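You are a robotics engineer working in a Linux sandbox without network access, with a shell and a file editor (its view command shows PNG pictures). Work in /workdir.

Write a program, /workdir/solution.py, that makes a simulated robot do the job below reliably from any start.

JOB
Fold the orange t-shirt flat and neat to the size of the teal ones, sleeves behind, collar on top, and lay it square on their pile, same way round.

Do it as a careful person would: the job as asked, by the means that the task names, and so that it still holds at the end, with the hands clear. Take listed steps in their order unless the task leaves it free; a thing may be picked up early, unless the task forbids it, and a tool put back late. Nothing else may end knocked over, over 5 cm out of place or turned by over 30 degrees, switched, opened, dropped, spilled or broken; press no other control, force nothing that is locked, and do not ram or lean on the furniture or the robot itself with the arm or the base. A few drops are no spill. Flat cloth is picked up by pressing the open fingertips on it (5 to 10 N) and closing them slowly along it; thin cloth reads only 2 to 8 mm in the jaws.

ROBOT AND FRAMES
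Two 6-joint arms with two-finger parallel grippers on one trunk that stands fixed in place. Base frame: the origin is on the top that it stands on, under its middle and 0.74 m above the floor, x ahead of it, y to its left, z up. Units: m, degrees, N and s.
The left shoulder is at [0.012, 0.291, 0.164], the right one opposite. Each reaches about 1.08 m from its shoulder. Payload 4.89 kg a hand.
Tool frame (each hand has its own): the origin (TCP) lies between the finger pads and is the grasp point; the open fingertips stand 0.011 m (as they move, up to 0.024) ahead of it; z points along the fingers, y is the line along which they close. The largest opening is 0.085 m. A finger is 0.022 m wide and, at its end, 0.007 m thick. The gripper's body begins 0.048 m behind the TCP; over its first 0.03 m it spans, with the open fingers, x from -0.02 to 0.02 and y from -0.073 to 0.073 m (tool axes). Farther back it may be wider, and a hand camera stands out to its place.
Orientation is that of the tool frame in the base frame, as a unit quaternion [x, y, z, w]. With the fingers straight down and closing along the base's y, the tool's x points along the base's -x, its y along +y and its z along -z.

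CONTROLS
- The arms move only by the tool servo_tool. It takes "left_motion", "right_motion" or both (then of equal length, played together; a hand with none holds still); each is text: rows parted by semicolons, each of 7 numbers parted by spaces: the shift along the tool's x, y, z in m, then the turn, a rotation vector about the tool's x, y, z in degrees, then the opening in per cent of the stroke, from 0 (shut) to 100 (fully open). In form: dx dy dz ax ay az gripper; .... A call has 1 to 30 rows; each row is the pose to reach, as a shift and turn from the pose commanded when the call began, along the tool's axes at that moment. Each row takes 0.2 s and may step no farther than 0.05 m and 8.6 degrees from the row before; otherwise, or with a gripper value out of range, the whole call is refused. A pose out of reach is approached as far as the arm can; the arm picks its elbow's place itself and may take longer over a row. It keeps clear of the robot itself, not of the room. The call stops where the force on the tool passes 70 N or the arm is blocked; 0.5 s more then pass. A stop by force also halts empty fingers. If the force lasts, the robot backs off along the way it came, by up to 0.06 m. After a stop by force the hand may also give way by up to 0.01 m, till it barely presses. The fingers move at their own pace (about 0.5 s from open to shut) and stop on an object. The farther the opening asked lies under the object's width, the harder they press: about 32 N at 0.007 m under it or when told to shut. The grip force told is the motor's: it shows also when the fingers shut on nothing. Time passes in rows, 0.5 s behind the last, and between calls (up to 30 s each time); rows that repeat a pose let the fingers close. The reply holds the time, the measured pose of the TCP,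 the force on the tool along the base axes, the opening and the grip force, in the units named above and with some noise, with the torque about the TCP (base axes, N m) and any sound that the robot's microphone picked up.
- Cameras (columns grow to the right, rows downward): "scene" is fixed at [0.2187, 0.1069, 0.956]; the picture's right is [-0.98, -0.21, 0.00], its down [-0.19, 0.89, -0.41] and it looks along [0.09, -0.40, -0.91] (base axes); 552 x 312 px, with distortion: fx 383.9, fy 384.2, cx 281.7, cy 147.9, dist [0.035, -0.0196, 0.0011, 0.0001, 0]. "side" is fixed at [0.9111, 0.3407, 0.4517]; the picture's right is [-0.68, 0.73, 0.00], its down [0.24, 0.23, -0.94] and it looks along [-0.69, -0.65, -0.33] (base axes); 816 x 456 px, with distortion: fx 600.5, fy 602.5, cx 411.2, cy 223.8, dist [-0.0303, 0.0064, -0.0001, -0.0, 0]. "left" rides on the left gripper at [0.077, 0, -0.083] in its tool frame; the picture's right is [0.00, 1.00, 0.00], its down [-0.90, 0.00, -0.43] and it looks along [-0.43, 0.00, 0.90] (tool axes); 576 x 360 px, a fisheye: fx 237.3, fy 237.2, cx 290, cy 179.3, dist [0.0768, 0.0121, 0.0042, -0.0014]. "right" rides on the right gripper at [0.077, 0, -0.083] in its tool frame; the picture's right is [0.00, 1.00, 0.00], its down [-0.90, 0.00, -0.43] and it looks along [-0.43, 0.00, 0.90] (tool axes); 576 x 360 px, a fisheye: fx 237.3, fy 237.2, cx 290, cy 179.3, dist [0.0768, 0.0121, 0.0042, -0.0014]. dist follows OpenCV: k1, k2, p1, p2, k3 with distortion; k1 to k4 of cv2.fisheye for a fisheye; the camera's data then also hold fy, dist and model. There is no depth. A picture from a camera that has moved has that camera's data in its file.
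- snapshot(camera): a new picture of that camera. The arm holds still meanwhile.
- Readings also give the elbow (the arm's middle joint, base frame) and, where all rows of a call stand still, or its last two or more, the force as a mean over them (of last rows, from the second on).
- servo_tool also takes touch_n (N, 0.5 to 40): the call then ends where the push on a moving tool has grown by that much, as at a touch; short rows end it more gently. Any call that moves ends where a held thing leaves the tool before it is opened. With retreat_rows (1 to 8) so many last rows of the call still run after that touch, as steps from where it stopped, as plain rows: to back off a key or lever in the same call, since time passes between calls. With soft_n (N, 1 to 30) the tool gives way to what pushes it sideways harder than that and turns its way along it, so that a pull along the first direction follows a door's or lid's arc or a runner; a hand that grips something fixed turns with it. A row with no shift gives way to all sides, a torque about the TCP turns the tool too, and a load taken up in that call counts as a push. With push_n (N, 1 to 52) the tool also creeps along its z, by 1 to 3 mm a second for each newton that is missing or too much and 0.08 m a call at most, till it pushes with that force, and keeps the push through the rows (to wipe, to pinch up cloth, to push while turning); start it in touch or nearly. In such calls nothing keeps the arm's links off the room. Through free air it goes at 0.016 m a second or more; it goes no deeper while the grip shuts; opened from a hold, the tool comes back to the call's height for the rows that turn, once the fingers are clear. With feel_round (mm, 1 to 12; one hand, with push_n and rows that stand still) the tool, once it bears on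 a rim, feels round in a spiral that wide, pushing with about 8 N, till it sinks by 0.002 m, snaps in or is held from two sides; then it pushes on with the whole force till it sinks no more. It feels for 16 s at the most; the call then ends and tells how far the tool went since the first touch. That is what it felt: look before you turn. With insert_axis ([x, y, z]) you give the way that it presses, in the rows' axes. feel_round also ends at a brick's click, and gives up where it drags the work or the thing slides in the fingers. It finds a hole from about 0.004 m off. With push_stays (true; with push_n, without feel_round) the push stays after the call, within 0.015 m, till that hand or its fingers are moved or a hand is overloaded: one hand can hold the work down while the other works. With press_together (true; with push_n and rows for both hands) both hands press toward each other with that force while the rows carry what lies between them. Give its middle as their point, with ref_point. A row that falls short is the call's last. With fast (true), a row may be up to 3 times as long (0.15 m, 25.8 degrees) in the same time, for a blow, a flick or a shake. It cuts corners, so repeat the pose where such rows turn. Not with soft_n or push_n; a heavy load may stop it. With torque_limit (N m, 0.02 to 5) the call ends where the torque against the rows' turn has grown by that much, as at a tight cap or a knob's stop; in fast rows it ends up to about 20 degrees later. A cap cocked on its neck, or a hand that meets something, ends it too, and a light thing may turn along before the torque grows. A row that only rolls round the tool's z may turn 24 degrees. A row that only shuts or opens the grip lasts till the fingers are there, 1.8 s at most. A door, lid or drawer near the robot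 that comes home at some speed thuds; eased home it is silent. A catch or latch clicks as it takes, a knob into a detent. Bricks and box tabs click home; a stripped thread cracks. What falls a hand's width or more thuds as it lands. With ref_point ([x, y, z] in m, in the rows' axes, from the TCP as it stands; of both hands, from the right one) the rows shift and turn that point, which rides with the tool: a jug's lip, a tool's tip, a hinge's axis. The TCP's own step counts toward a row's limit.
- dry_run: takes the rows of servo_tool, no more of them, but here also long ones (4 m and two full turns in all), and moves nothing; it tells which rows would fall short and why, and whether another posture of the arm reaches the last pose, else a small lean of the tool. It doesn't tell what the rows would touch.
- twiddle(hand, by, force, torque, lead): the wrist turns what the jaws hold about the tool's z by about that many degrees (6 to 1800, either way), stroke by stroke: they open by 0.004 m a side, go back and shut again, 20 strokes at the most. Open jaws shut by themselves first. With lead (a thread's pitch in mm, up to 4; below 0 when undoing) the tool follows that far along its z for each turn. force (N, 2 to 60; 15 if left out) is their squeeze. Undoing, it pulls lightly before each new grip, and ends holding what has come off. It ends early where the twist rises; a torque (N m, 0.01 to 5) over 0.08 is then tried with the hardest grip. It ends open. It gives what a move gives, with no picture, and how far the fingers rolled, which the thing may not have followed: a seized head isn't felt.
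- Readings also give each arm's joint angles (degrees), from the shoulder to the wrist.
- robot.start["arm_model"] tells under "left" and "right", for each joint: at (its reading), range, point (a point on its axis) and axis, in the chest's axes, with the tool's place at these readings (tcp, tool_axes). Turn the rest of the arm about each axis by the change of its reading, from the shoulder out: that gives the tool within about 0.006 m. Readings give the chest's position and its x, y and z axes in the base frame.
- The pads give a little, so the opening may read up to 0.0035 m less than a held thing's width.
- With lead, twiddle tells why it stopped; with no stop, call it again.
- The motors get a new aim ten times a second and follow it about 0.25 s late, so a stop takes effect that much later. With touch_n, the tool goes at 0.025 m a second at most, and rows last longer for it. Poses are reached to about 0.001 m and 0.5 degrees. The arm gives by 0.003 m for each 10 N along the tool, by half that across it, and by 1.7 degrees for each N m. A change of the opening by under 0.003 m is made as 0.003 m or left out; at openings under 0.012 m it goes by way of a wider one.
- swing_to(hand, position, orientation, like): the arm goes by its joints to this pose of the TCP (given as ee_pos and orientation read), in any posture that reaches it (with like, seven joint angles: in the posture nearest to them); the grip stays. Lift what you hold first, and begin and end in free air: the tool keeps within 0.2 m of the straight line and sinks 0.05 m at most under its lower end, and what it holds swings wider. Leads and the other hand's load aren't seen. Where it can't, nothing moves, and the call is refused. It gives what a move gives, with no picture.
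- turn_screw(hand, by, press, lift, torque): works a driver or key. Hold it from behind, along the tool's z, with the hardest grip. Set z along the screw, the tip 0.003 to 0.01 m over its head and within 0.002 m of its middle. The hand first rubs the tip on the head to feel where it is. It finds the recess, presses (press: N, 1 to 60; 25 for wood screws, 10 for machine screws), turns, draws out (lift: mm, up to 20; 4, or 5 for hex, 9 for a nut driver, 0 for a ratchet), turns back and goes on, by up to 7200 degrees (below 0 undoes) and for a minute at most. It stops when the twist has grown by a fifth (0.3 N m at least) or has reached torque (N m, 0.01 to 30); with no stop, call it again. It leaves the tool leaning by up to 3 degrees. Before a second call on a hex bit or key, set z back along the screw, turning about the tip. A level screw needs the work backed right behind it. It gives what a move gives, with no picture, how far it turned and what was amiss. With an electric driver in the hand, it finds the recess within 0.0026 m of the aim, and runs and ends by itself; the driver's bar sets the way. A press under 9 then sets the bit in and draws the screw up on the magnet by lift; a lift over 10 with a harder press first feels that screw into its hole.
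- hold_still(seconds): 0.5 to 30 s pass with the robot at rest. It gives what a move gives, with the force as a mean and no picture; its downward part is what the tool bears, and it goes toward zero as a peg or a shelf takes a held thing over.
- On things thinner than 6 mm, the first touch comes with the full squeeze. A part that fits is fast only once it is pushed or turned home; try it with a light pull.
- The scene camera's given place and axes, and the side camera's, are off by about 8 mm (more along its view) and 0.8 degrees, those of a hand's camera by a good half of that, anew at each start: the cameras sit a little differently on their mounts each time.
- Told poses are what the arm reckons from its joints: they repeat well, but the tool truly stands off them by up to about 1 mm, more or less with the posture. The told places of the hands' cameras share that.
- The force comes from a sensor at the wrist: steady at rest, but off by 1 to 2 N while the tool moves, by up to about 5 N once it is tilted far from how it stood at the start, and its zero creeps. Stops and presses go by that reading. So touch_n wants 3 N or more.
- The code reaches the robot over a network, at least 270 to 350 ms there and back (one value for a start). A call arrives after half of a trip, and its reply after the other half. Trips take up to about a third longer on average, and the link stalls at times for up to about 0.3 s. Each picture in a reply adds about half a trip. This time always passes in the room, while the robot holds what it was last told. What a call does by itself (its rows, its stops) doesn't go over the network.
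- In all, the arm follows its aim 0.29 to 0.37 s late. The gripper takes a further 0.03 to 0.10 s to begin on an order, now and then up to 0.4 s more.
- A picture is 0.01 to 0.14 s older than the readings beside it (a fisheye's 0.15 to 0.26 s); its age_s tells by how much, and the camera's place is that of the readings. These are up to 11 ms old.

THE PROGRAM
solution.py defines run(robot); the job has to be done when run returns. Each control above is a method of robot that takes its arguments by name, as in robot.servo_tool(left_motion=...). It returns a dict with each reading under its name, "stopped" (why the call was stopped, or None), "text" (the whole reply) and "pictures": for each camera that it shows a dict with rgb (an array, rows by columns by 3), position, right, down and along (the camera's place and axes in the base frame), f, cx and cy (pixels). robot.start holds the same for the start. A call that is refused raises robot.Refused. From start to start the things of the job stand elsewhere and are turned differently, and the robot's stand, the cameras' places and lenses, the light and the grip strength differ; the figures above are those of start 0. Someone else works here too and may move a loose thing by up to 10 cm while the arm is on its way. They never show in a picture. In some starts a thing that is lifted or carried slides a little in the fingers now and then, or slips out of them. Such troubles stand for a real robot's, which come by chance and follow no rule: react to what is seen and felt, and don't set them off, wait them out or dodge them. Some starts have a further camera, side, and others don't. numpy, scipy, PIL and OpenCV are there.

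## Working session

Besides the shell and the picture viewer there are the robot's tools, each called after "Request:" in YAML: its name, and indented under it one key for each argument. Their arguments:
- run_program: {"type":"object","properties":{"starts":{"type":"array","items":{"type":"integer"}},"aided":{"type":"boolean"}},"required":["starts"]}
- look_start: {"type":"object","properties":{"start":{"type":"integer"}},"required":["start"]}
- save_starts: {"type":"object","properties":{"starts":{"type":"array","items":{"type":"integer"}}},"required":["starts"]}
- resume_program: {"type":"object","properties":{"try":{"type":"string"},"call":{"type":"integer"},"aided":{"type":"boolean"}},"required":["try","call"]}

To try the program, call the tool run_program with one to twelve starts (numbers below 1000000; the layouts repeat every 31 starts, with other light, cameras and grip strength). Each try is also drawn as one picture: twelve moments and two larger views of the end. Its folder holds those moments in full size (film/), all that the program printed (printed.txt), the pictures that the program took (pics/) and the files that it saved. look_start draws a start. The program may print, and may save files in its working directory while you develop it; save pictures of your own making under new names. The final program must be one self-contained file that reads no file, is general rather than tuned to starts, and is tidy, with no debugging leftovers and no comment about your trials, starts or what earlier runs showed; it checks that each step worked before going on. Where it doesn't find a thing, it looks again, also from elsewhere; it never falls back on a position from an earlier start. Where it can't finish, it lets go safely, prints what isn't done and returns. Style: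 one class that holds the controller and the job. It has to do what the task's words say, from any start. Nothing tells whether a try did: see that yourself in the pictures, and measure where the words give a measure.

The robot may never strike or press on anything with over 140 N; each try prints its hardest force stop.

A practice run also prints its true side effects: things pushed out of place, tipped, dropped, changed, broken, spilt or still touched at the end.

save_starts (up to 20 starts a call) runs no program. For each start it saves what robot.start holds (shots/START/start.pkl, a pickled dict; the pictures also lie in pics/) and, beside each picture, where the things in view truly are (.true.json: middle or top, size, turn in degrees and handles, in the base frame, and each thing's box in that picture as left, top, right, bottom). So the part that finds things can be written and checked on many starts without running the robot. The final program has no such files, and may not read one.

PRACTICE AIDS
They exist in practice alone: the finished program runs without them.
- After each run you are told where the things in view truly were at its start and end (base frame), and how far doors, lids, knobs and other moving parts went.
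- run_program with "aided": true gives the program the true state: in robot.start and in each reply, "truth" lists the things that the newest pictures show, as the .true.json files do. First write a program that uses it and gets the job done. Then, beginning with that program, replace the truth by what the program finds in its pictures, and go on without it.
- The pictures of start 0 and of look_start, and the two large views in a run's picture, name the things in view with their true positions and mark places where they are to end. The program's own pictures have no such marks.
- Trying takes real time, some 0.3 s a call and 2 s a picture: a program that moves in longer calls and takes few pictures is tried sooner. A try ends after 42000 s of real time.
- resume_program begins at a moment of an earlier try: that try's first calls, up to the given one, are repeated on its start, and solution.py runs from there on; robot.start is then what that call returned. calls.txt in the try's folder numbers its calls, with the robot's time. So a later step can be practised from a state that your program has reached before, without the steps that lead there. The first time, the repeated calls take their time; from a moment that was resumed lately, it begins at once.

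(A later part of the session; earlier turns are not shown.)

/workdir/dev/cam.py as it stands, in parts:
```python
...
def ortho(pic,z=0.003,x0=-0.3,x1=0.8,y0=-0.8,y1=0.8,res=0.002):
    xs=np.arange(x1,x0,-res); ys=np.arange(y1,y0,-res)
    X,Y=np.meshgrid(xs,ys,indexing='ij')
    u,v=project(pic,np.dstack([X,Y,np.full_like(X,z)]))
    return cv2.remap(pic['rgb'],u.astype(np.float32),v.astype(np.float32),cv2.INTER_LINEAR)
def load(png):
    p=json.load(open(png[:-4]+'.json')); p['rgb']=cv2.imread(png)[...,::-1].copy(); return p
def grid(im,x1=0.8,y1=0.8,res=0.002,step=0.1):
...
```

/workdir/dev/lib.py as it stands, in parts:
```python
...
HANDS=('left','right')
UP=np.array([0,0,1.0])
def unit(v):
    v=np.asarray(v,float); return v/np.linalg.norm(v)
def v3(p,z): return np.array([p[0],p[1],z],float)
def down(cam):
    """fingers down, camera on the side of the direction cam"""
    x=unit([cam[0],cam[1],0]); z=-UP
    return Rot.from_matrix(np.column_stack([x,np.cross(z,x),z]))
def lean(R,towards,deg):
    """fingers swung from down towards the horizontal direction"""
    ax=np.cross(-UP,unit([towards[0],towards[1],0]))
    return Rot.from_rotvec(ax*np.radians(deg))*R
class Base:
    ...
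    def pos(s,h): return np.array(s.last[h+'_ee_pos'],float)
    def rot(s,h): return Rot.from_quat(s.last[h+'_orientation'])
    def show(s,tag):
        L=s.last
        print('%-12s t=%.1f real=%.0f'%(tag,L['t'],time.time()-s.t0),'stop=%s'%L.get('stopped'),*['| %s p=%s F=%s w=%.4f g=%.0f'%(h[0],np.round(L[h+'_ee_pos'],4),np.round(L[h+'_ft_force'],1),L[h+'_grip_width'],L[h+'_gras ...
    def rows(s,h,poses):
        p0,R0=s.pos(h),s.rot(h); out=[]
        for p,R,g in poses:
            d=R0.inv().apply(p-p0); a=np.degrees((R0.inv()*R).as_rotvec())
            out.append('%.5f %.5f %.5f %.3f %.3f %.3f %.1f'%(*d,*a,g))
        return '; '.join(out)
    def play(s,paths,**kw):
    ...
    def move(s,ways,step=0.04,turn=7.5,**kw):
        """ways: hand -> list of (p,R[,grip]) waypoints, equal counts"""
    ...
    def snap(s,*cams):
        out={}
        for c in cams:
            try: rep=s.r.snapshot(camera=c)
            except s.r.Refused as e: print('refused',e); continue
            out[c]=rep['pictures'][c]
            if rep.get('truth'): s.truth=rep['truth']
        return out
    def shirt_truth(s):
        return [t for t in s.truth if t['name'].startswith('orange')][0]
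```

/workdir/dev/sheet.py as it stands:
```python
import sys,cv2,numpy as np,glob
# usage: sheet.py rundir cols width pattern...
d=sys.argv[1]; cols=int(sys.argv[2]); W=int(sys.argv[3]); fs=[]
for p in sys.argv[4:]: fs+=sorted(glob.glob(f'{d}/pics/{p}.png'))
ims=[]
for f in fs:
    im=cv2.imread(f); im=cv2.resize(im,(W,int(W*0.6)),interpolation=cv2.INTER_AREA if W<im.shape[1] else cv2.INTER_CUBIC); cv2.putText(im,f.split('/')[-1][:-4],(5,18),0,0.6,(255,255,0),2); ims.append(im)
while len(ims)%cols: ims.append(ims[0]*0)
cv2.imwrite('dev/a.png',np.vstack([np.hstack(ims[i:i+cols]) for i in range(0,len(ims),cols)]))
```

View /workdir/dev/a.png

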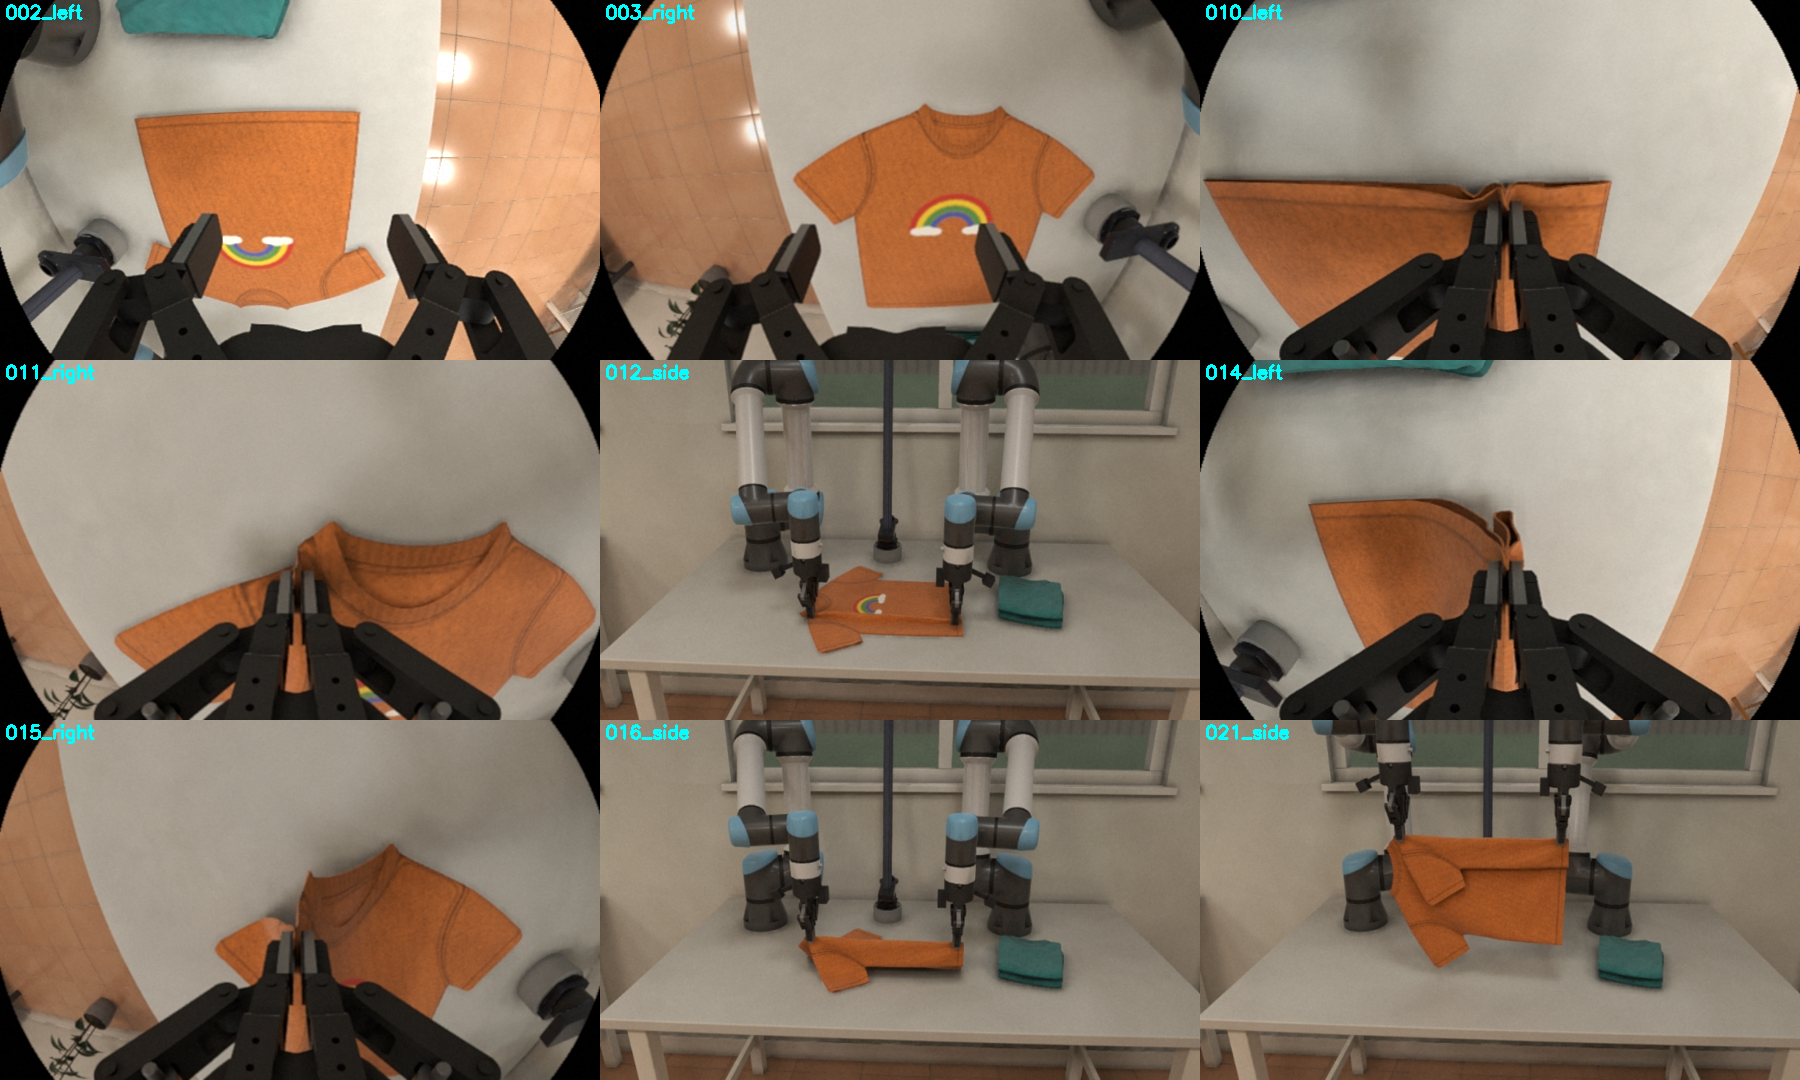

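```bash
cd /workdir; python3 -c "
import sys; sys.path.insert(0,'dev')
from cam import *
ims=[]
for f in ['002_left','003_right']:
    p=load('runs/003_start5/pics/'+f+'.png')
    im=ortho(p,x0=0.02,x1=0.62,y0=-0.3,y1=0.3,res=0.00075)
    for q in [[0.497, 0.229, 0.002], [0.164, 0.242, 0.002], [0.065, -0.1, 0.002], [0.568, -0.118, 0.002],[0.314, -0.199]]:
        cv2.circle(im,(int((0.3-q[1])/0.00075),int((0.62-q[0])/0.00075)),3,(0,0,255),-1)
    ims.append(grid(im,x1=0.62,y1=0.3,res=0.00075,step=0.05))
cv2.imwrite('dev/a.png',np.hstack(ims)[...,::-1])
"
cat > dev/e2.py <<'E'
def run(robot):
    s=Base(robot)
    R={'left':down([0,1]),'right':down([0,-1])}
    s.move({'left':[([0.38,0.22,0.15],R['left'],20)],'right':[([0.38,-0.22,0.15],R['right'],20)]}); s.show('mid')
    first=True
    for y in (-0.1,-0.2,-0.25,-0.3,-0.35):
        poses=[(np.array([x,y,0.03]),R['right'],20) for x in np.arange(0.32,0.11,-0.02)]
        rep=robot.dry_run(right_motion=s.rows('right',poses)); print(y,rep['text'][:700])
        if first: print(rep.keys()); first=False
    for y in (0.0,0.1,0.2,0.25):
        poses=[(np.array([x,y,0.03]),R['left'],20) for x in np.arange(0.32,0.11,-0.02)]
        rep=robot.dry_run(left_motion=s.rows('left',poses)); print(y,rep['text'][:700])
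    for name,Rl,Rr in (('camy',down([0,1]),down([0,-1])),('camx',down([1,0]),down([-1,0]))):
      for y in (0.2,0.0,-0.2):
        gaps=np.arange(0.3,0.09,-0.02)
        rep=robot.dry_run(left_motion=s.rows('left',[(np.array([0.32+g/2,y,0.1]),Rl,20) for g in gaps]),right_motion=s.rows('right',[(np.array([0.32-g/2,y,0.1]),Rr,20) for g in gaps])); print(name,y,rep['text'][:700])
E
cat dev/lib.py dev/e2.py > solution.py
```

```text
(no output)
```

View /workdir/dev/a.png

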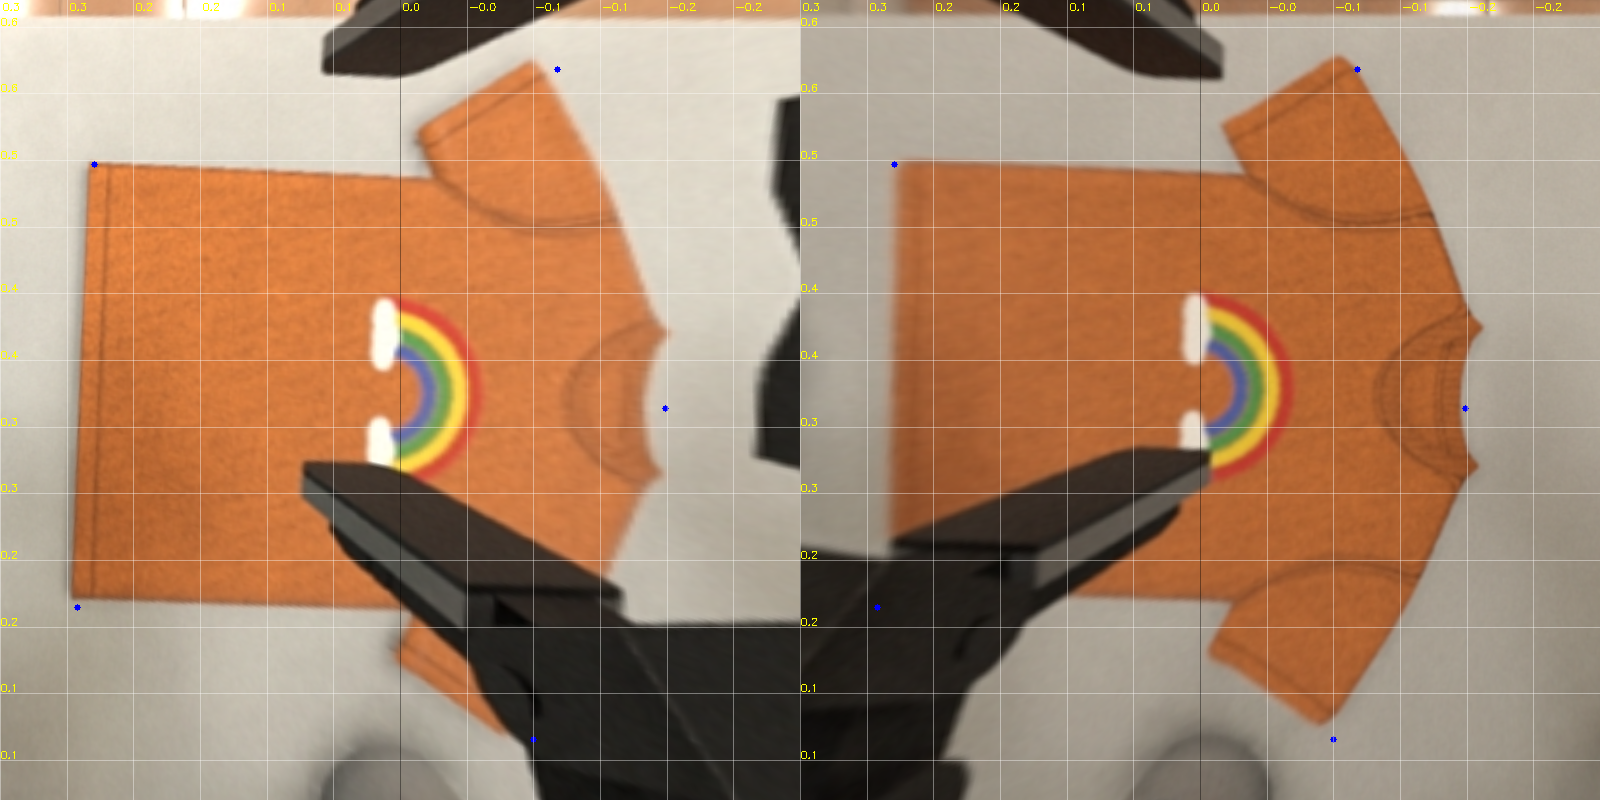

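Request:
run_program:
  starts: [5]
  aided: true

```text
start 5: the program ran to its end; ended at 8 s after 16 calls; force stops 0; side effects: none; picture: runs/004_start5/film.png
truly, at the start (base frame, m): orange t-shirt middle [0.322, 0.004, 0.002], its own corners (two of the hem, then the upper outer ends) [[0.497, 0.229, 0.002], [0.164, 0.242, 0.002], [0.065, -0.1, 0.002], [0.568, -0.118, 0.002]], the middle of its top edge [0.314, -0.199, 0.002], 100% lying open; folded teal t-shirt middle [0.303, 0.432, 0.031], turned 77.0 degrees; folded teal t-shirt middle [0.307, 0.442, 0.01], turned 74.0 degrees
truly, at the end (base frame, m): orange t-shirt middle [0.322, 0.004, 0.002], its own corners (two of the hem, then the upper outer ends) [[0.497, 0.229, 0.002], [0.164, 0.242, 0.002], [0.065, -0.1, 0.002], [0.568, -0.118, 0.002]], the middle of its top edge [0.314, -0.199, 0.002], 100% lying open; folded teal t-shirt middle [0.303, 0.432, 0.031], turned 77.0 degrees; folded teal t-shirt middle [0.307, 0.442, 0.01], turned 74.0 degrees
mid          t=3.2 real=2 stop=None | l p=[0.3793 0.2204 0.1499] F=[ 0.6 -0.1  0.3] w=0.0173 g=0 | r p=[ 0.3797 -0.2197  0.1496] F=[ 0.2 -0.2 -0.1] w=0.0168 g=0
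-0.1 every row is in reach
dict_keys(['stopped', 'text', 'every row is in reach', 'truth', 'pictures'])
-0.2 right hand would fall short: row 9, 10, 11 (row 9: the arm would meet the robot's body; short by 0.011 m and 0.0 degrees; no clear posture reaches the last pose from here; it does with the tool turned by [0.0, -15.0, 0.0] degrees about the base axes)
-0.25 right hand would fall short: row 6, 7, 8, 9, 10, 11 (row 6: the arm would meet the robot's body; short by 0.019 m and 0.0 degrees; no clear posture reaches the last pose from here; it does with the tool turned by [-15.0, 0.0, 0.0] degrees about the base axes)
-0.3 right hand would fall short: row 4, 5, 6, 7, 8, 9, 10, 11 (row 4: the arm would meet the robot's body; short by 0.016 m and 0.0 degrees; no clear posture reaches the last pose from here; it does with the tool turned by [-30.0, 0.0, 0.0] degrees about the base axes)
-0.35 right hand would fall short: row 3, 4, 5, 6, 7, 8, 9, 10, 11 (row 3: the arm would meet the robot's body; short by 0.018 m and 0.0 degrees; no clear posture reaches the last pose from here)
0.0 every row is in reach
0.1 every row is in reach
0.2 left hand would fall short: row 9, 10, 11 (row 9: the arm would meet the robot's body; short by 0.011 m and 0.0 degrees; no clear posture reaches the last pose from here; it does with the tool turned by [0.0, 15.0, 0.0] degrees about the base axes)
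0.25 left hand would fall short: row 6, 7, 8, 9, 10, 11 (row 6: the arm would meet the robot's body; short by 0.019 m and 0.0 degrees; no clear posture reaches the last pose from here; it does with the tool turned by [11.0, 11.0, 0.0] degrees about the base axes)
camy 0.2 every row is in reach
camy 0.0 every row is in reach
camy -0.2 every row is in reach
camx 0.2 every row is in reach
camx 0.0 every row is in reach
camx -0.2 every row is in reach
```

```bash
cd /workdir; cat >> dev/lib.py <<'E'
    def pinch(s,P,R,opening=45,force=7,rows=8,zfrom=0.036):
        s.move({h:[(v3(P[h],zfrom),R[h],opening)] for h in P})
        s.play({h:[(v3(P[h],zfrom-0.006),R[h],opening)]*3 for h in P},push_n=force); s.show('press')
        s.play({h:[(s.pos(h),R[h],g) for g in np.linspace(opening,0,rows)]+[(s.pos(h),R[h],0)] for h in P},push_n=force); s.show('pinch')
E
cat > dev/e3.py <<'E'
def run(robot):
    s=Base(robot); s.show('start')
    X=np.array([1.0,0,0]); Y=np.array([0,1.0,0])
    R={'left':down([0,1]),'right':down([0,-1])}
    y={'left':0.196,'right':-0.196}
    X1=0.47
    ways={h:[(np.array([X1-0.29,y[h],0.375]),lean(R[h],-X,30),0)] for h in HANDS}
    s.move(ways,step=0.03); s.show('back'); s.snap('side')
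    ways={h:[(np.array([X1-0.27,y[h],0.33]),None,0),(np.array([X1,y[h],0.035]),None,0)] for h in HANDS}
    s.move(ways,step=0.03); s.show('laid'); s.snap('left','side')
    s.move({h:[(s.pos(h),None,30),(s.pos(h),None,30),(s.pos(h)-0.05*s.rot(h).apply([0,0,1]),None,30),(np.array([0.36,y[h]*0.9,0.25]),R[h],100)] for h in HANDS}); s.show('released')
    s.snap('left','right','side'); T=s.shirt_truth(); print(T)
    oc=np.array(T['own_corners']); neck=np.array(T['neck'])
    P={'left':oc[1]+0.0745*X-0.02*Y,'right':neck-0.092*X+0.024*Y}; print(P)
    s.pinch(P,R); s.snap('left','right')
    s.move({h:[(v3(P[h],0.06)+0.02*X,R[h],0),(v3(P[h],0.2)+0.18*X,R[h],0)] for h in HANDS},step=0.025); s.show('up'); s.snap('left','right','side')
    s.move({h:[(v3(P[h],0.17)+0.16*X,R[h],0),(v3(P[h],0.035)+0.015*X,R[h],0)] for h in HANDS},step=0.025); s.show('down'); s.snap('left','right','side')
    s.move({h:[(s.pos(h),None,30),(s.pos(h),None,30),(s.pos(h)+UP*0.05,None,30),(np.array([0.39,y[h]*0.9,0.25]),R[h],100)] for h in HANDS}); s.show('released')
    s.snap('left','right','side'); T=s.shirt_truth(); print(T)
E
cat dev/lib.py dev/e3.py > solution.py
```

```text
(no output)
```

Request:
resume_program:
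  try: "003_start5"
  call: 15
  aided: true

```text
start 5: the program ran to its end; ended at 64 s after 26 calls; force stops 0; side effects: none; picture: runs/005_start5/film.png
truly, at the start (base frame, m): orange t-shirt middle [0.322, 0.004, 0.002], its own corners (two of the hem, then the upper outer ends) [[0.497, 0.229, 0.002], [0.164, 0.242, 0.002], [0.065, -0.1, 0.002], [0.568, -0.118, 0.002]], the middle of its top edge [0.314, -0.199, 0.002], 100% lying open; folded teal t-shirt middle [0.303, 0.432, 0.031], turned 77.0 degrees; folded teal t-shirt middle [0.307, 0.442, 0.01], turned 74.0 degrees
truly, at the end (base frame, m): orange t-shirt middle [0.401, -0.02, 0.009], its own corners (two of the hem, then the upper outer ends) [[0.421, 0.21, 0.002], [0.383, 0.206, 0.009], [0.445, -0.14, 0.009], [0.404, -0.121, 0.012]], the middle of its top edge [0.405, -0.218, 0.002], 48% lying open; folded teal t-shirt middle [0.303, 0.432, 0.031], turned 77.0 degrees; folded teal t-shirt middle [0.307, 0.442, 0.01], turned 74.0 degrees
start        t=24.4 real=0 stop=None | l p=[0.4197 0.2109 0.3796] F=[-0.2 -0.5 -0.4] w=0.0032 g=29 | r p=[ 0.4043 -0.1792  0.3796] F=[ 0.4  0.3 -0.4] w=0.0036 g=19
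back         t=27.1 real=26 stop=None | l p=[0.1799 0.1971 0.3739] F=[ 2.3  0.8 -1.3] w=0.0032 g=29 | r p=[ 0.1799 -0.1959  0.3746] F=[0.  0.1 1.1] w=0.0036 g=18
laid         t=31.7 real=68 stop=None | l p=[0.4709 0.1949 0.0345] F=[ 1.6  1.3 -0.7] w=0.0032 g=29 | r p=[ 0.4707 -0.1946  0.034 ] F=[-0.4 -0.4  1.4] w=0.0036 g=18
released     t=35.8 real=93 stop=None | l p=[0.3586 0.1763 0.2501] F=[-0.4 -0.5  0.3] w=0.0852 g=0 | r p=[ 0.3593 -0.1772  0.2504] F=[ 0.7 -0.5 -0.2] w=0.0852 g=0
{'name': 'orange t-shirt', 'centre': [0.364, -0.018, 0.006], 'corners': [[0.236, 0.21, 0.006], [0.151, -0.128, 0.005], [0.482, -0.206, 0.015], [0.477, 0.21, 0.016]], 'top_z': 0.025, 'own_corners': [[0.434, 0.212, 0.002], [0.246, 0.209, 0.002], [0.151, -0.128, 0.005], [0.341, -0.126, 0.001]], 'lies_open': 0.76, 'neck': [0.4, -0.218, 0.002]}
{'left': array([0.3205, 0.189 , 0.002 ]), 'right': array([ 0.308, -0.194,  0.002])}
press        t=40.9 real=103 stop=None | l p=[0.321  0.189  0.0261] F=[-0.1 -0.2  1.4] w=0.0379 g=1 | r p=[ 0.3077 -0.1941  0.025 ] F=[0.1 0.3 2.3] w=0.0389 g=0
pinch        t=49.6 real=186 stop=None | l p=[0.3211 0.1887 0.027 ] F=[-2.1  0.1  8.8] w=0.0032 g=29 | r p=[ 0.3085 -0.1939  0.0263] F=[ 1.  -1.1  6.8] w=0.0048 g=4
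up           t=53.7 real=224 stop=None | l p=[0.4997 0.1899 0.1973] F=[-0.7  0.1 -0.3] w=0.0032 g=29 | r p=[ 0.4876 -0.1947  0.197 ] F=[ 0.1  0.2 -0.5] w=0.0032 g=29
down         t=58.1 real=263 stop=None | l p=[0.3345 0.1876 0.0362] F=[ 0.2 -0.3  0.9] w=0.0032 g=29 | r p=[ 0.3236 -0.1941  0.0346] F=[ 0.6 -0.2  0.3] w=0.0032 g=29
released     t=62.5 real=293 stop=None | l p=[0.3911 0.177  0.2501] F=[-0.7 -0.2 -0.1] w=0.0852 g=0 | r p=[ 0.3902 -0.175   0.2499] F=[ 0.2  0.1 -0.1] w=0.0848 g=0
{'name': 'orange t-shirt', 'centre': [0.401, -0.02, 0.009], 'corners': [[0.324, 0.207, 0.011], [0.31, -0.206, 0.01], [0.482, -0.211, 0.008], [0.477, 0.211, 0.01]], 'top_z': 0.03, 'own_corners': [[0.421, 0.21, 0.002], [0.383, 0.206, 0.009], [0.445, -0.14, 0.009], [0.404, -0.121, 0.012]], 'lies_open': 0.48, 'neck': [0.405, -0.218, 0.002]}
```

```bash
cd /workdir; ls runs/005_start5/pics/*.png | xargs -n1 basename | tr '\n' ' '; tail -27 runs/005_start5/calls.txt | tr '\n' ';'; python3 dev/sheet.py runs/005_start5 4 480 '*'
```

```text
021_side.png 024_left.png 025_side.png 027_left.png 028_right.png 029_side.png 035_left.png 036_right.png 038_left.png 039_right.png 040_side.png 043_left.png 044_right.png 045_side.png 048_left.png 049_right.png 050_side.png 15 24.4 s servo_tool;16 27.1 s servo_tool;17 27.4 s snapshot;18 31.7 s servo_tool;19 32.0 s snapshot;20 32.5 s snapshot;21 35.8 s servo_tool;22 36.1 s snapshot;23 36.6 s snapshot;24 37.1 s snapshot;25 39.4 s servo_tool;26 40.9 s servo_tool;27 49.6 s servo_tool;28 50.0 s snapshot;29 50.5 s snapshot;30 53.7 s servo_tool;31 54.0 s snapshot;32 54.5 s snapshot;33 55.0 s snapshot;34 58.1 s servo_tool;35 58.4 s snapshot;36 58.9 s snapshot;37 59.4 s snapshot;38 62.5 s servo_tool;39 62.8 s snapshot;40 63.3 s snapshot;41 63.8 s snapshot;
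```

View /workdir/dev/a.png

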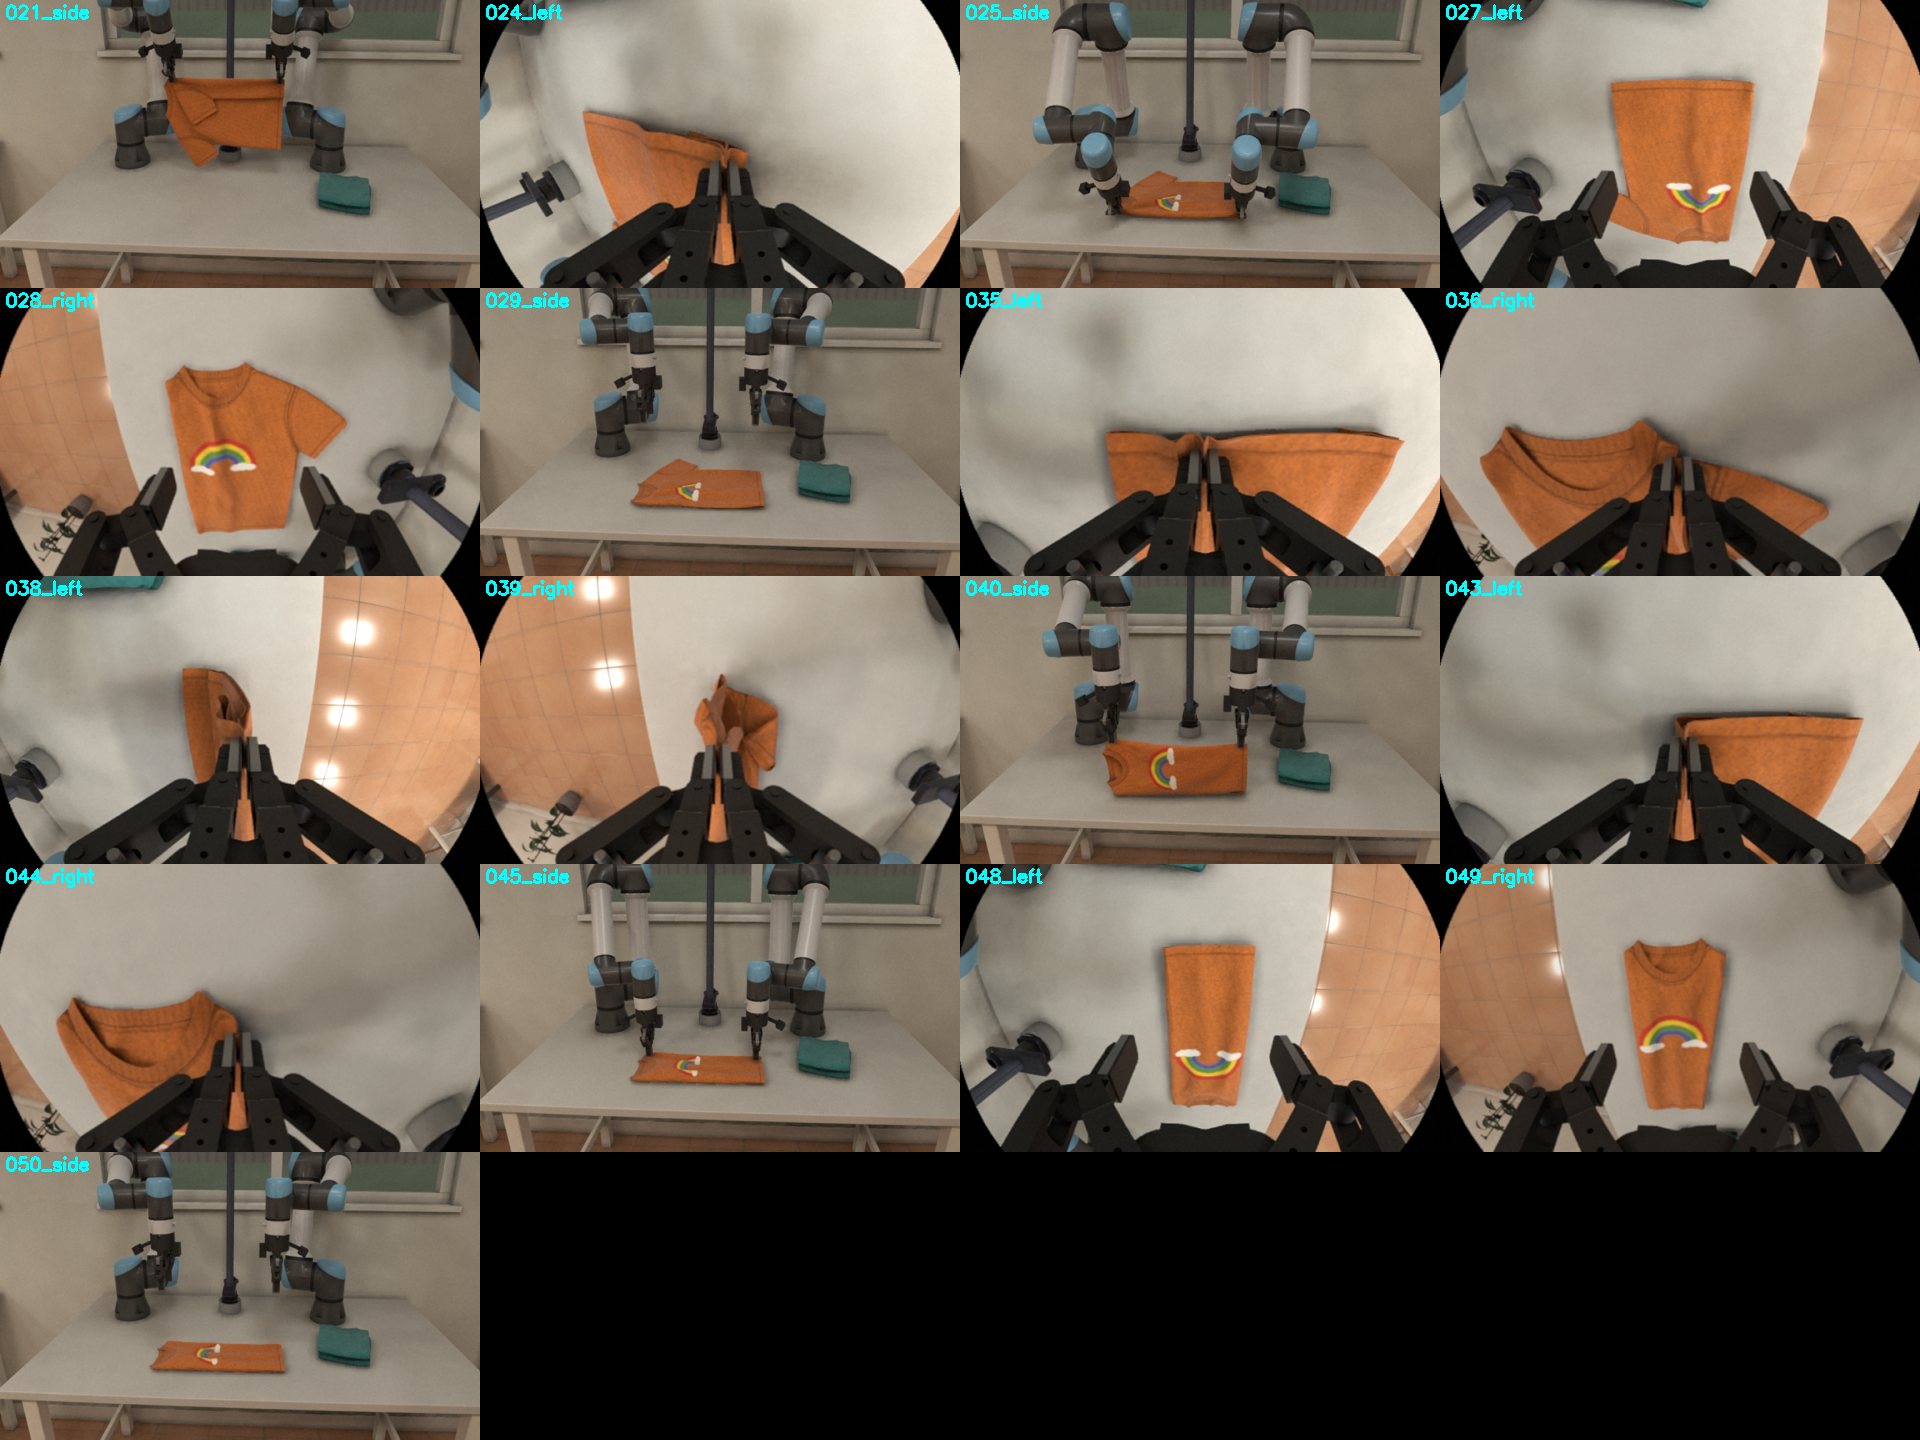

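```bash
cd /workdir; cat > dev/orth.py <<'E'
import sys; sys.path.insert(0,'dev')
from cam import *
# usage: orth.py rundir x0 x1 y0 y1 z res cols names...
d=sys.argv[1]; x0,x1,y0,y1,z,res=map(float,sys.argv[2:8]); cols=int(sys.argv[8]); ims=[]
for n in sys.argv[9:]:
  for f in sorted(glob.glob(f'{d}/pics/{n}.png')):
    im=ortho(load(f),z=z,x0=x0,x1=x1,y0=y0,y1=y1,res=res)
    for x in np.arange(-1,1,0.05):
        r=int(round((x1-x)/res))
        if 0<=r<im.shape[0]: im[r,::6]=(255,255,255); cv2.putText(im,'%.2f'%x,(0,r-2),0,0.35,(0,0,255),1)
    for y in np.arange(-1,1,0.05):
        c=int(round((y1-y)/res))
        if 0<=c<im.shape[1]: im[::6,c]=(255,255,255); cv2.putText(im,'%.2f'%y,(c+2,10),0,0.35,(0,0,255),1)
    cv2.putText(im,f.split('/')[-1][:-4],(30,30),0,0.6,(0,255,255),2); ims.append(im)
while len(ims)%cols: ims.append(ims[0]*0)
cv2.imwrite('dev/a.png',np.vstack([np.hstack(ims[i:i+cols]) for i in range(0,len(ims),cols)])[...,::-1])
E
python3 dev/orth.py runs/005_start5 0.12 0.53 -0.28 0.26 0.01 0.0008 2 027* 028* 048* 049*; python3 -c "
import cv2,numpy as np
a=cv2.imread('dev/a.png')
b=[cv2.resize(cv2.imread('runs/005_start5/pics/%s.png'%n),(675,400)) for n in ('024_left','038_left')]
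cv2.imwrite('dev/a.png',np.vstack([a[:,:1350],np.hstack(b)]))"
```

```text
(no output)
```

View /workdir/dev/a.png

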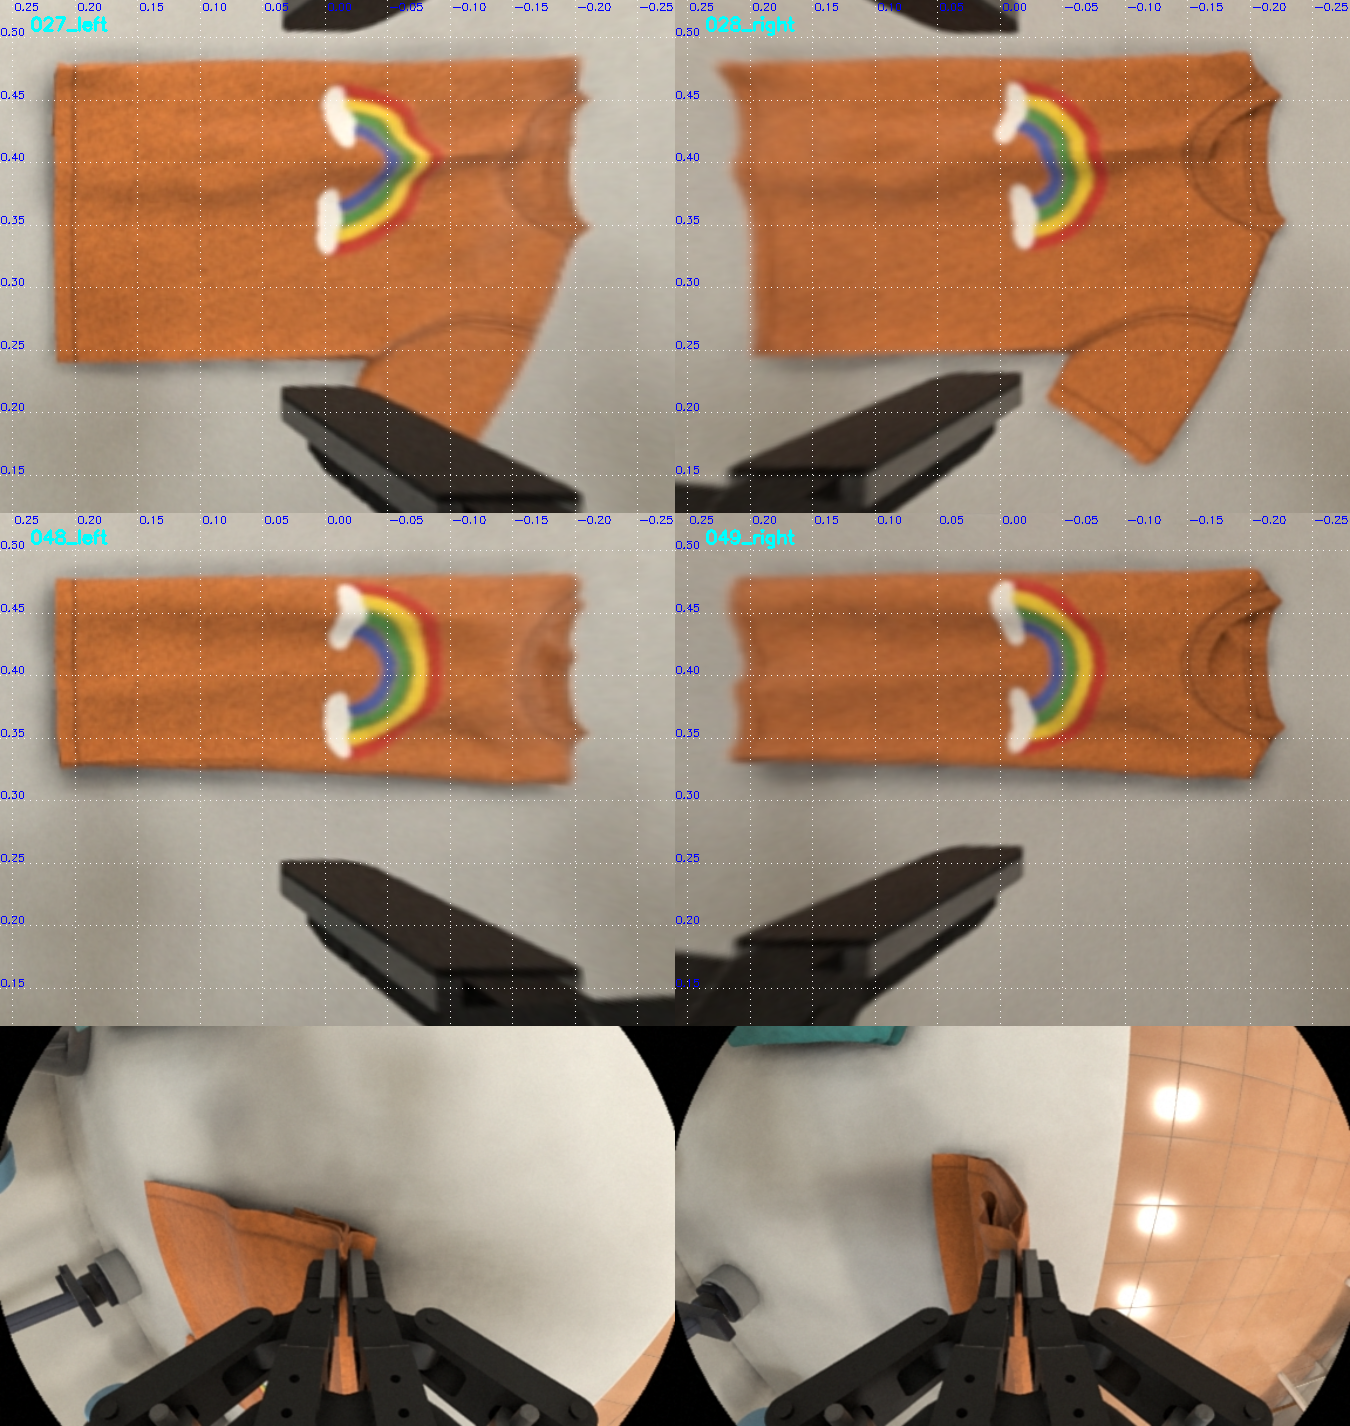

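```bash
cd /workdir; cat > dev/kin.py <<'E'
import numpy as np, sys
sys.path.insert(0,'dev')
from lib import *
BASE={'left':np.array([0.06,0.42,0.164]),'right':np.array([0.06,-0.42,0.164])}
def skeleton(h,p,R):
    """capsules (a,b,r,name) and joint angles for the usual posture"""
    sg=-1 if h=='left' else 1
    M=R.as_matrix(); x,y,z=M.T
    c=p-0.242*z; b=BASE[h]; d=c-b; r=np.hypot(d[0],d[1])
    if r<0.14: return None
    yaw=np.arctan2(d[1],d[0])-sg*np.arcsin(0.127/r)
    f=np.array([np.cos(yaw),np.sin(yaw),0]); n=sg*np.array([-f[1],f[0],0])
    w=sg*np.cross(z,n); 
    if np.linalg.norm(w)<0.1: return None
    w=unit(w)
    w2=c-0.1*w; w1=w2-0.127*n
    a,hh=(w1-b)@f,w1[2]-b[2]; D=np.hypot(a,hh)
    if D>0.81 or D<0.12: return None
    ang=np.arctan2(hh,a)+np.arccos((0.425**2+D*D-0.392**2)/(2*0.425*D))
    e=b+0.425*(np.cos(ang)*f+np.sin(ang)*UP)
    caps=[(b-0.164*UP,b-0.0*UP,0.065,'base'),(b,b+0.158*n,0.06,'shoulder'),(b+0.138*n,e+0.138*n,0.05,'upper'),(e+0.02*n,e+0.14*n,0.055,'elbow'),(e,w1,0.04,'fore'),
      (w1-0.02*n,w2,0.04,'w1'),(w2-0.01*w,c+0.01*w,0.04,'w2'),(c-0.02*z,p-0.11*z,0.043,'w3'),(p-0.075*z-0.04*y,p-0.075*z+0.04*y,0.022,'link'),(p-0.05*z,p+0.014*z,0.014,'finger'),(p+0.077*x-0.09*z,p+0.077*x-0.092*z,0.022,'cam')]
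    return caps,np.degrees([yaw,np.pi/2-ang,np.arccos(z@n)])
def segd(a,b,c,d):
    t=np.linspace(0,1,25)[:,None]; P=a+t*(b-a); e=d-c
    s=np.clip((P-c)@e/(e@e+1e-12),0,1)[:,None]
    return np.linalg.norm(P-c-s*e,axis=1).min()
MAST=[(np.array([0,0,0.]),np.array([0,0,0.1]),0.05,'mast0'),(np.array([-0.01,0,0.1]),np.array([-0.2,0,0.9]),0.02,'mast')]
def clearance(poses):
    S={h:skeleton(h,*poses[h]) for h in poses}
    if any(v is None for v in S.values()): return -1,'reach'
    out=[]
    for h in S:
        C=S[h][0]
        for A in C[:3]:
            for B in C[5:]: out.append((segd(A[0],A[1],B[0],B[1])-A[2]-B[2],h+':'+A[3]+'-'+B[3]))
        for A in MAST:
            for B in C[2:]: out.append((segd(A[0],A[1],B[0],B[1])-A[2]-B[2],h+':'+A[3]+'-'+B[3]))
        for B in C[5:9]+C[10:]: out.append((min(B[0][2],B[1][2])-B[2],h+':table-'+B[3]))
    if len(S)==2:
        for A in S['left'][0]:
            for B in S['right'][0]: out.append((segd(A[0],A[1],B[0],B[1])-A[2]-B[2],'L'+A[3]+'-R'+B[3]))
    m=min(out); return round(float(m[0]),3),m[1]
if __name__=='__main__':
    print(skeleton('left',np.array([0.42, 0.2116, 0.0266]),Rot.from_quat([0.72, 0.694, 0.001, 0.002]))[1], 'exp 11.3 8.3')
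    print(skeleton('right',np.array([0.4056, -0.1775, 0.0264]),Rot.from_quat([-0.694, 0.72, -0.002, -0.001]))[1],'exp 16.7 9.2')
    for q in [(0.171,-0.2),(0.239,-0.25),(0.276,-0.3),(0.298,-0.35)]:
        print(q,clearance({'right':(v3(q,0.03),down([0,-1]))}))
    for sp in (0,5,10,15):
        print('splay',sp,clearance({'left':(v3((0.32,0),0.03),lean(down([-1,0]),[1,0],sp)),'right':(v3((0.47,0),0.03),lean(down([1,0]),[-1,0],sp))}))
    piles={1:(0.366,0.353,64),5:(0.303,0.432,77),8:(0.283,0.284,88),9:(0.329,0.274,114),14:(0.29,0.33,65),15:(0.305,0.378,108),17:(0.307,0.355,69),18:(0.396,0.45,109),2:(0.275,-0.342,-61),4:(0.309,-0.362,-110),6:(0.282,-0.329,-75)}
    for k,(x,y,yaw) in piles.items():
        a=np.radians(yaw+90); u=np.array([np.cos(a),np.sin(a),0]); out=u if u[0]>0 else -u; side=np.cross(UP,out)
        for z in (0.29,0.07):
          res=[]
          for tilt in (0,20,30,45,60):
            ps={}
            for h,sg in (('left',1),('right',-1)):
                R=lean(lean(down(sg*side),-sg*side,10),-out,tilt)
                ps[h]=(v3((x,y),z)-0.115*out+sg*0.075*side,R)
            res.append(clearance(ps))
          print(k,z,res)
E
python3 dev/kin.py
```

```text
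[-12.26953173   8.55088858  89.9678025 ] exp 11.3 8.3
[17.70409461  9.41155217 90.25622542] exp 16.7 9.2
(0.171, -0.2) (0.044, 'right:upper-w2')
(0.239, -0.25) (0.045, 'right:upper-w2')
(0.276, -0.3) (0.045, 'right:upper-w2')
(0.298, -0.35) (0.045, 'right:upper-w2')
splay 0 (-0.006, 'Lw2-Rw2')
splay 5 (0.026, 'Lw2-Rw2')
splay 10 (0.063, 'Lw2-Rw2')
splay 15 (0.075, 'left:table-cam')
1 0.29 [(0.043, 'Lupper-Rcam'), (0.072, 'Lw2-Rw2'), (0.08, 'Lupper-Rfinger'), (0.081, 'Lupper-Rfinger'), (0.073, 'Lupper-Rfinger')]
1 0.07 [(-0.055, 'Lshoulder-Rw3'), (0.001, 'Lshoulder-Rlink'), (0.024, 'Lshoulder-Rcam'), (0.054, 'Lshoulder-Rcam'), (0.05, 'left:table-link')]
5 0.29 [(-0.009, 'Lelbow-Rfore'), (0.012, 'Lupper-Rcam'), (0.021, 'Lupper-Rcam'), (0.03, 'Lupper-Rcam'), (0.031, 'Lupper-Rcam')]
5 0.07 [(-0.072, 'Lupper-Rw3'), (-0.075, 'Lshoulder-Rw3'), (-0.047, 'Lshoulder-Rw3'), (-0.022, 'Lshoulder-Rcam'), (0.004, 'Lshoulder-Rcam')]
8 0.29 [(-1, 'reach'), (0.043, 'Lupper-Rfinger'), (0.047, 'Lupper-Rfinger'), (0.046, 'Lupper-Rfinger'), (0.04, 'Lupper-Rfinger')]
8 0.07 [(-1, 'reach'), (-0.026, 'left:shoulder-link'), (-0.003, 'left:shoulder-link'), (0.02, 'Lshoulder-Rlink'), (0.036, 'left:base-finger')]
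9 0.29 [(0.058, 'left:shoulder-finger'), (0.057, 'left:shoulder-finger'), (0.057, 'left:shoulder-finger'), (0.053, 'left:upper-finger'), (0.04, 'left:upper-finger')]
9 0.07 [(-0.047, 'left:shoulder-link'), (-0.023, 'left:shoulder-link'), (-0.009, 'left:shoulder-link'), (0.014, 'left:shoulder-link'), (0.035, 'left:shoulder-link')]
14 0.29 [(-0.008, 'Lupper-Rfinger'), (0.014, 'Lupper-Rfinger'), (0.019, 'Lupper-Rfinger'), (0.02, 'Lupper-Rfinger'), (0.015, 'Lupper-Rfinger')]
14 0.07 [(-0.088, 'Lupper-Rw3'), (-0.073, 'Lshoulder-Rw3'), (-0.061, 'Lshoulder-Rlink'), (-0.026, 'Lshoulder-Rlink'), (0.004, 'Lshoulder-Rlink')]
15 0.29 [(-1, 'reach'), (0.022, 'Lupper-Rfinger'), (0.028, 'Lupper-Rfinger'), (0.029, 'Lupper-Rfinger'), (0.023, 'Lupper-Rfinger')]
15 0.07 [(-1, 'reach'), (-0.032, 'left:shoulder-link'), (-0.009, 'left:shoulder-link'), (0.003, 'Lshoulder-Rlink'), (0.023, 'Lshoulder-Rlink')]
17 0.29 [(-0.002, 'Lupper-Rcam'), (0.022, 'Lupper-Rfinger'), (0.028, 'Lupper-Rfinger'), (0.03, 'Lupper-Rfinger'), (0.024, 'Lupper-Rfinger')]
17 0.07 [(-0.086, 'Lupper-Rw3'), (-0.069, 'Lshoulder-Rlink'), (-0.048, 'Lshoulder-Rlink'), (-0.014, 'Lshoulder-Rlink'), (0.015, 'Lshoulder-Rlink')]
18 0.29 [(0.062, 'left:mast-elbow'), (0.094, 'Lshoulder-Rfinger'), (-1, 'reach'), (-1, 'reach'), (-1, 'reach')]
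18 0.07 [(0.004, 'Lshoulder-Rlink'), (0.039, 'Lshoulder-Rlink'), (0.061, 'Lshoulder-Rlink'), (0.072, 'left:table-link'), (-1, 'reach')]
2 0.29 [(0.002, 'Lfinger-Rupper'), (0.006, 'Lcam-Rupper'), (0.018, 'Lcam-Rupper'), (0.022, 'Lfinger-Rupper'), (0.018, 'Lfinger-Rupper')]
2 0.07 [(-0.079, 'Lw1-Rupper'), (-0.095, 'Lw3-Rshoulder'), (-0.07, 'Lw3-Rshoulder'), (-0.038, 'Llink-Rshoulder'), (-0.011, 'Llink-Rshoulder')]
4 0.29 [(-1, 'reach'), (0.024, 'right:mast-elbow'), (0.046, 'Lfinger-Rupper'), (0.046, 'Lfinger-Rupper'), (0.041, 'Lfinger-Rupper')]
4 0.07 [(-1, 'reach'), (-0.042, 'right:shoulder-link'), (-0.018, 'right:shoulder-link'), (0.012, 'right:shoulder-link'), (0.031, 'right:base-finger')]
6 0.29 [(-0.016, 'Lfinger-Rupper'), (-0.0, 'Lfinger-Rupper'), (0.005, 'Lfinger-Rupper'), (0.005, 'Lfinger-Rupper'), (-0.003, 'Lfinger-Rupper')]
6 0.07 [(-0.072, 'Lw3-Rupper'), (-0.054, 'Lw3-Rshoulder'), (-0.063, 'Llink-Rshoulder'), (-0.037, 'Llink-Rshoulder'), (-0.005, 'Llink-Rshoulder')]
```

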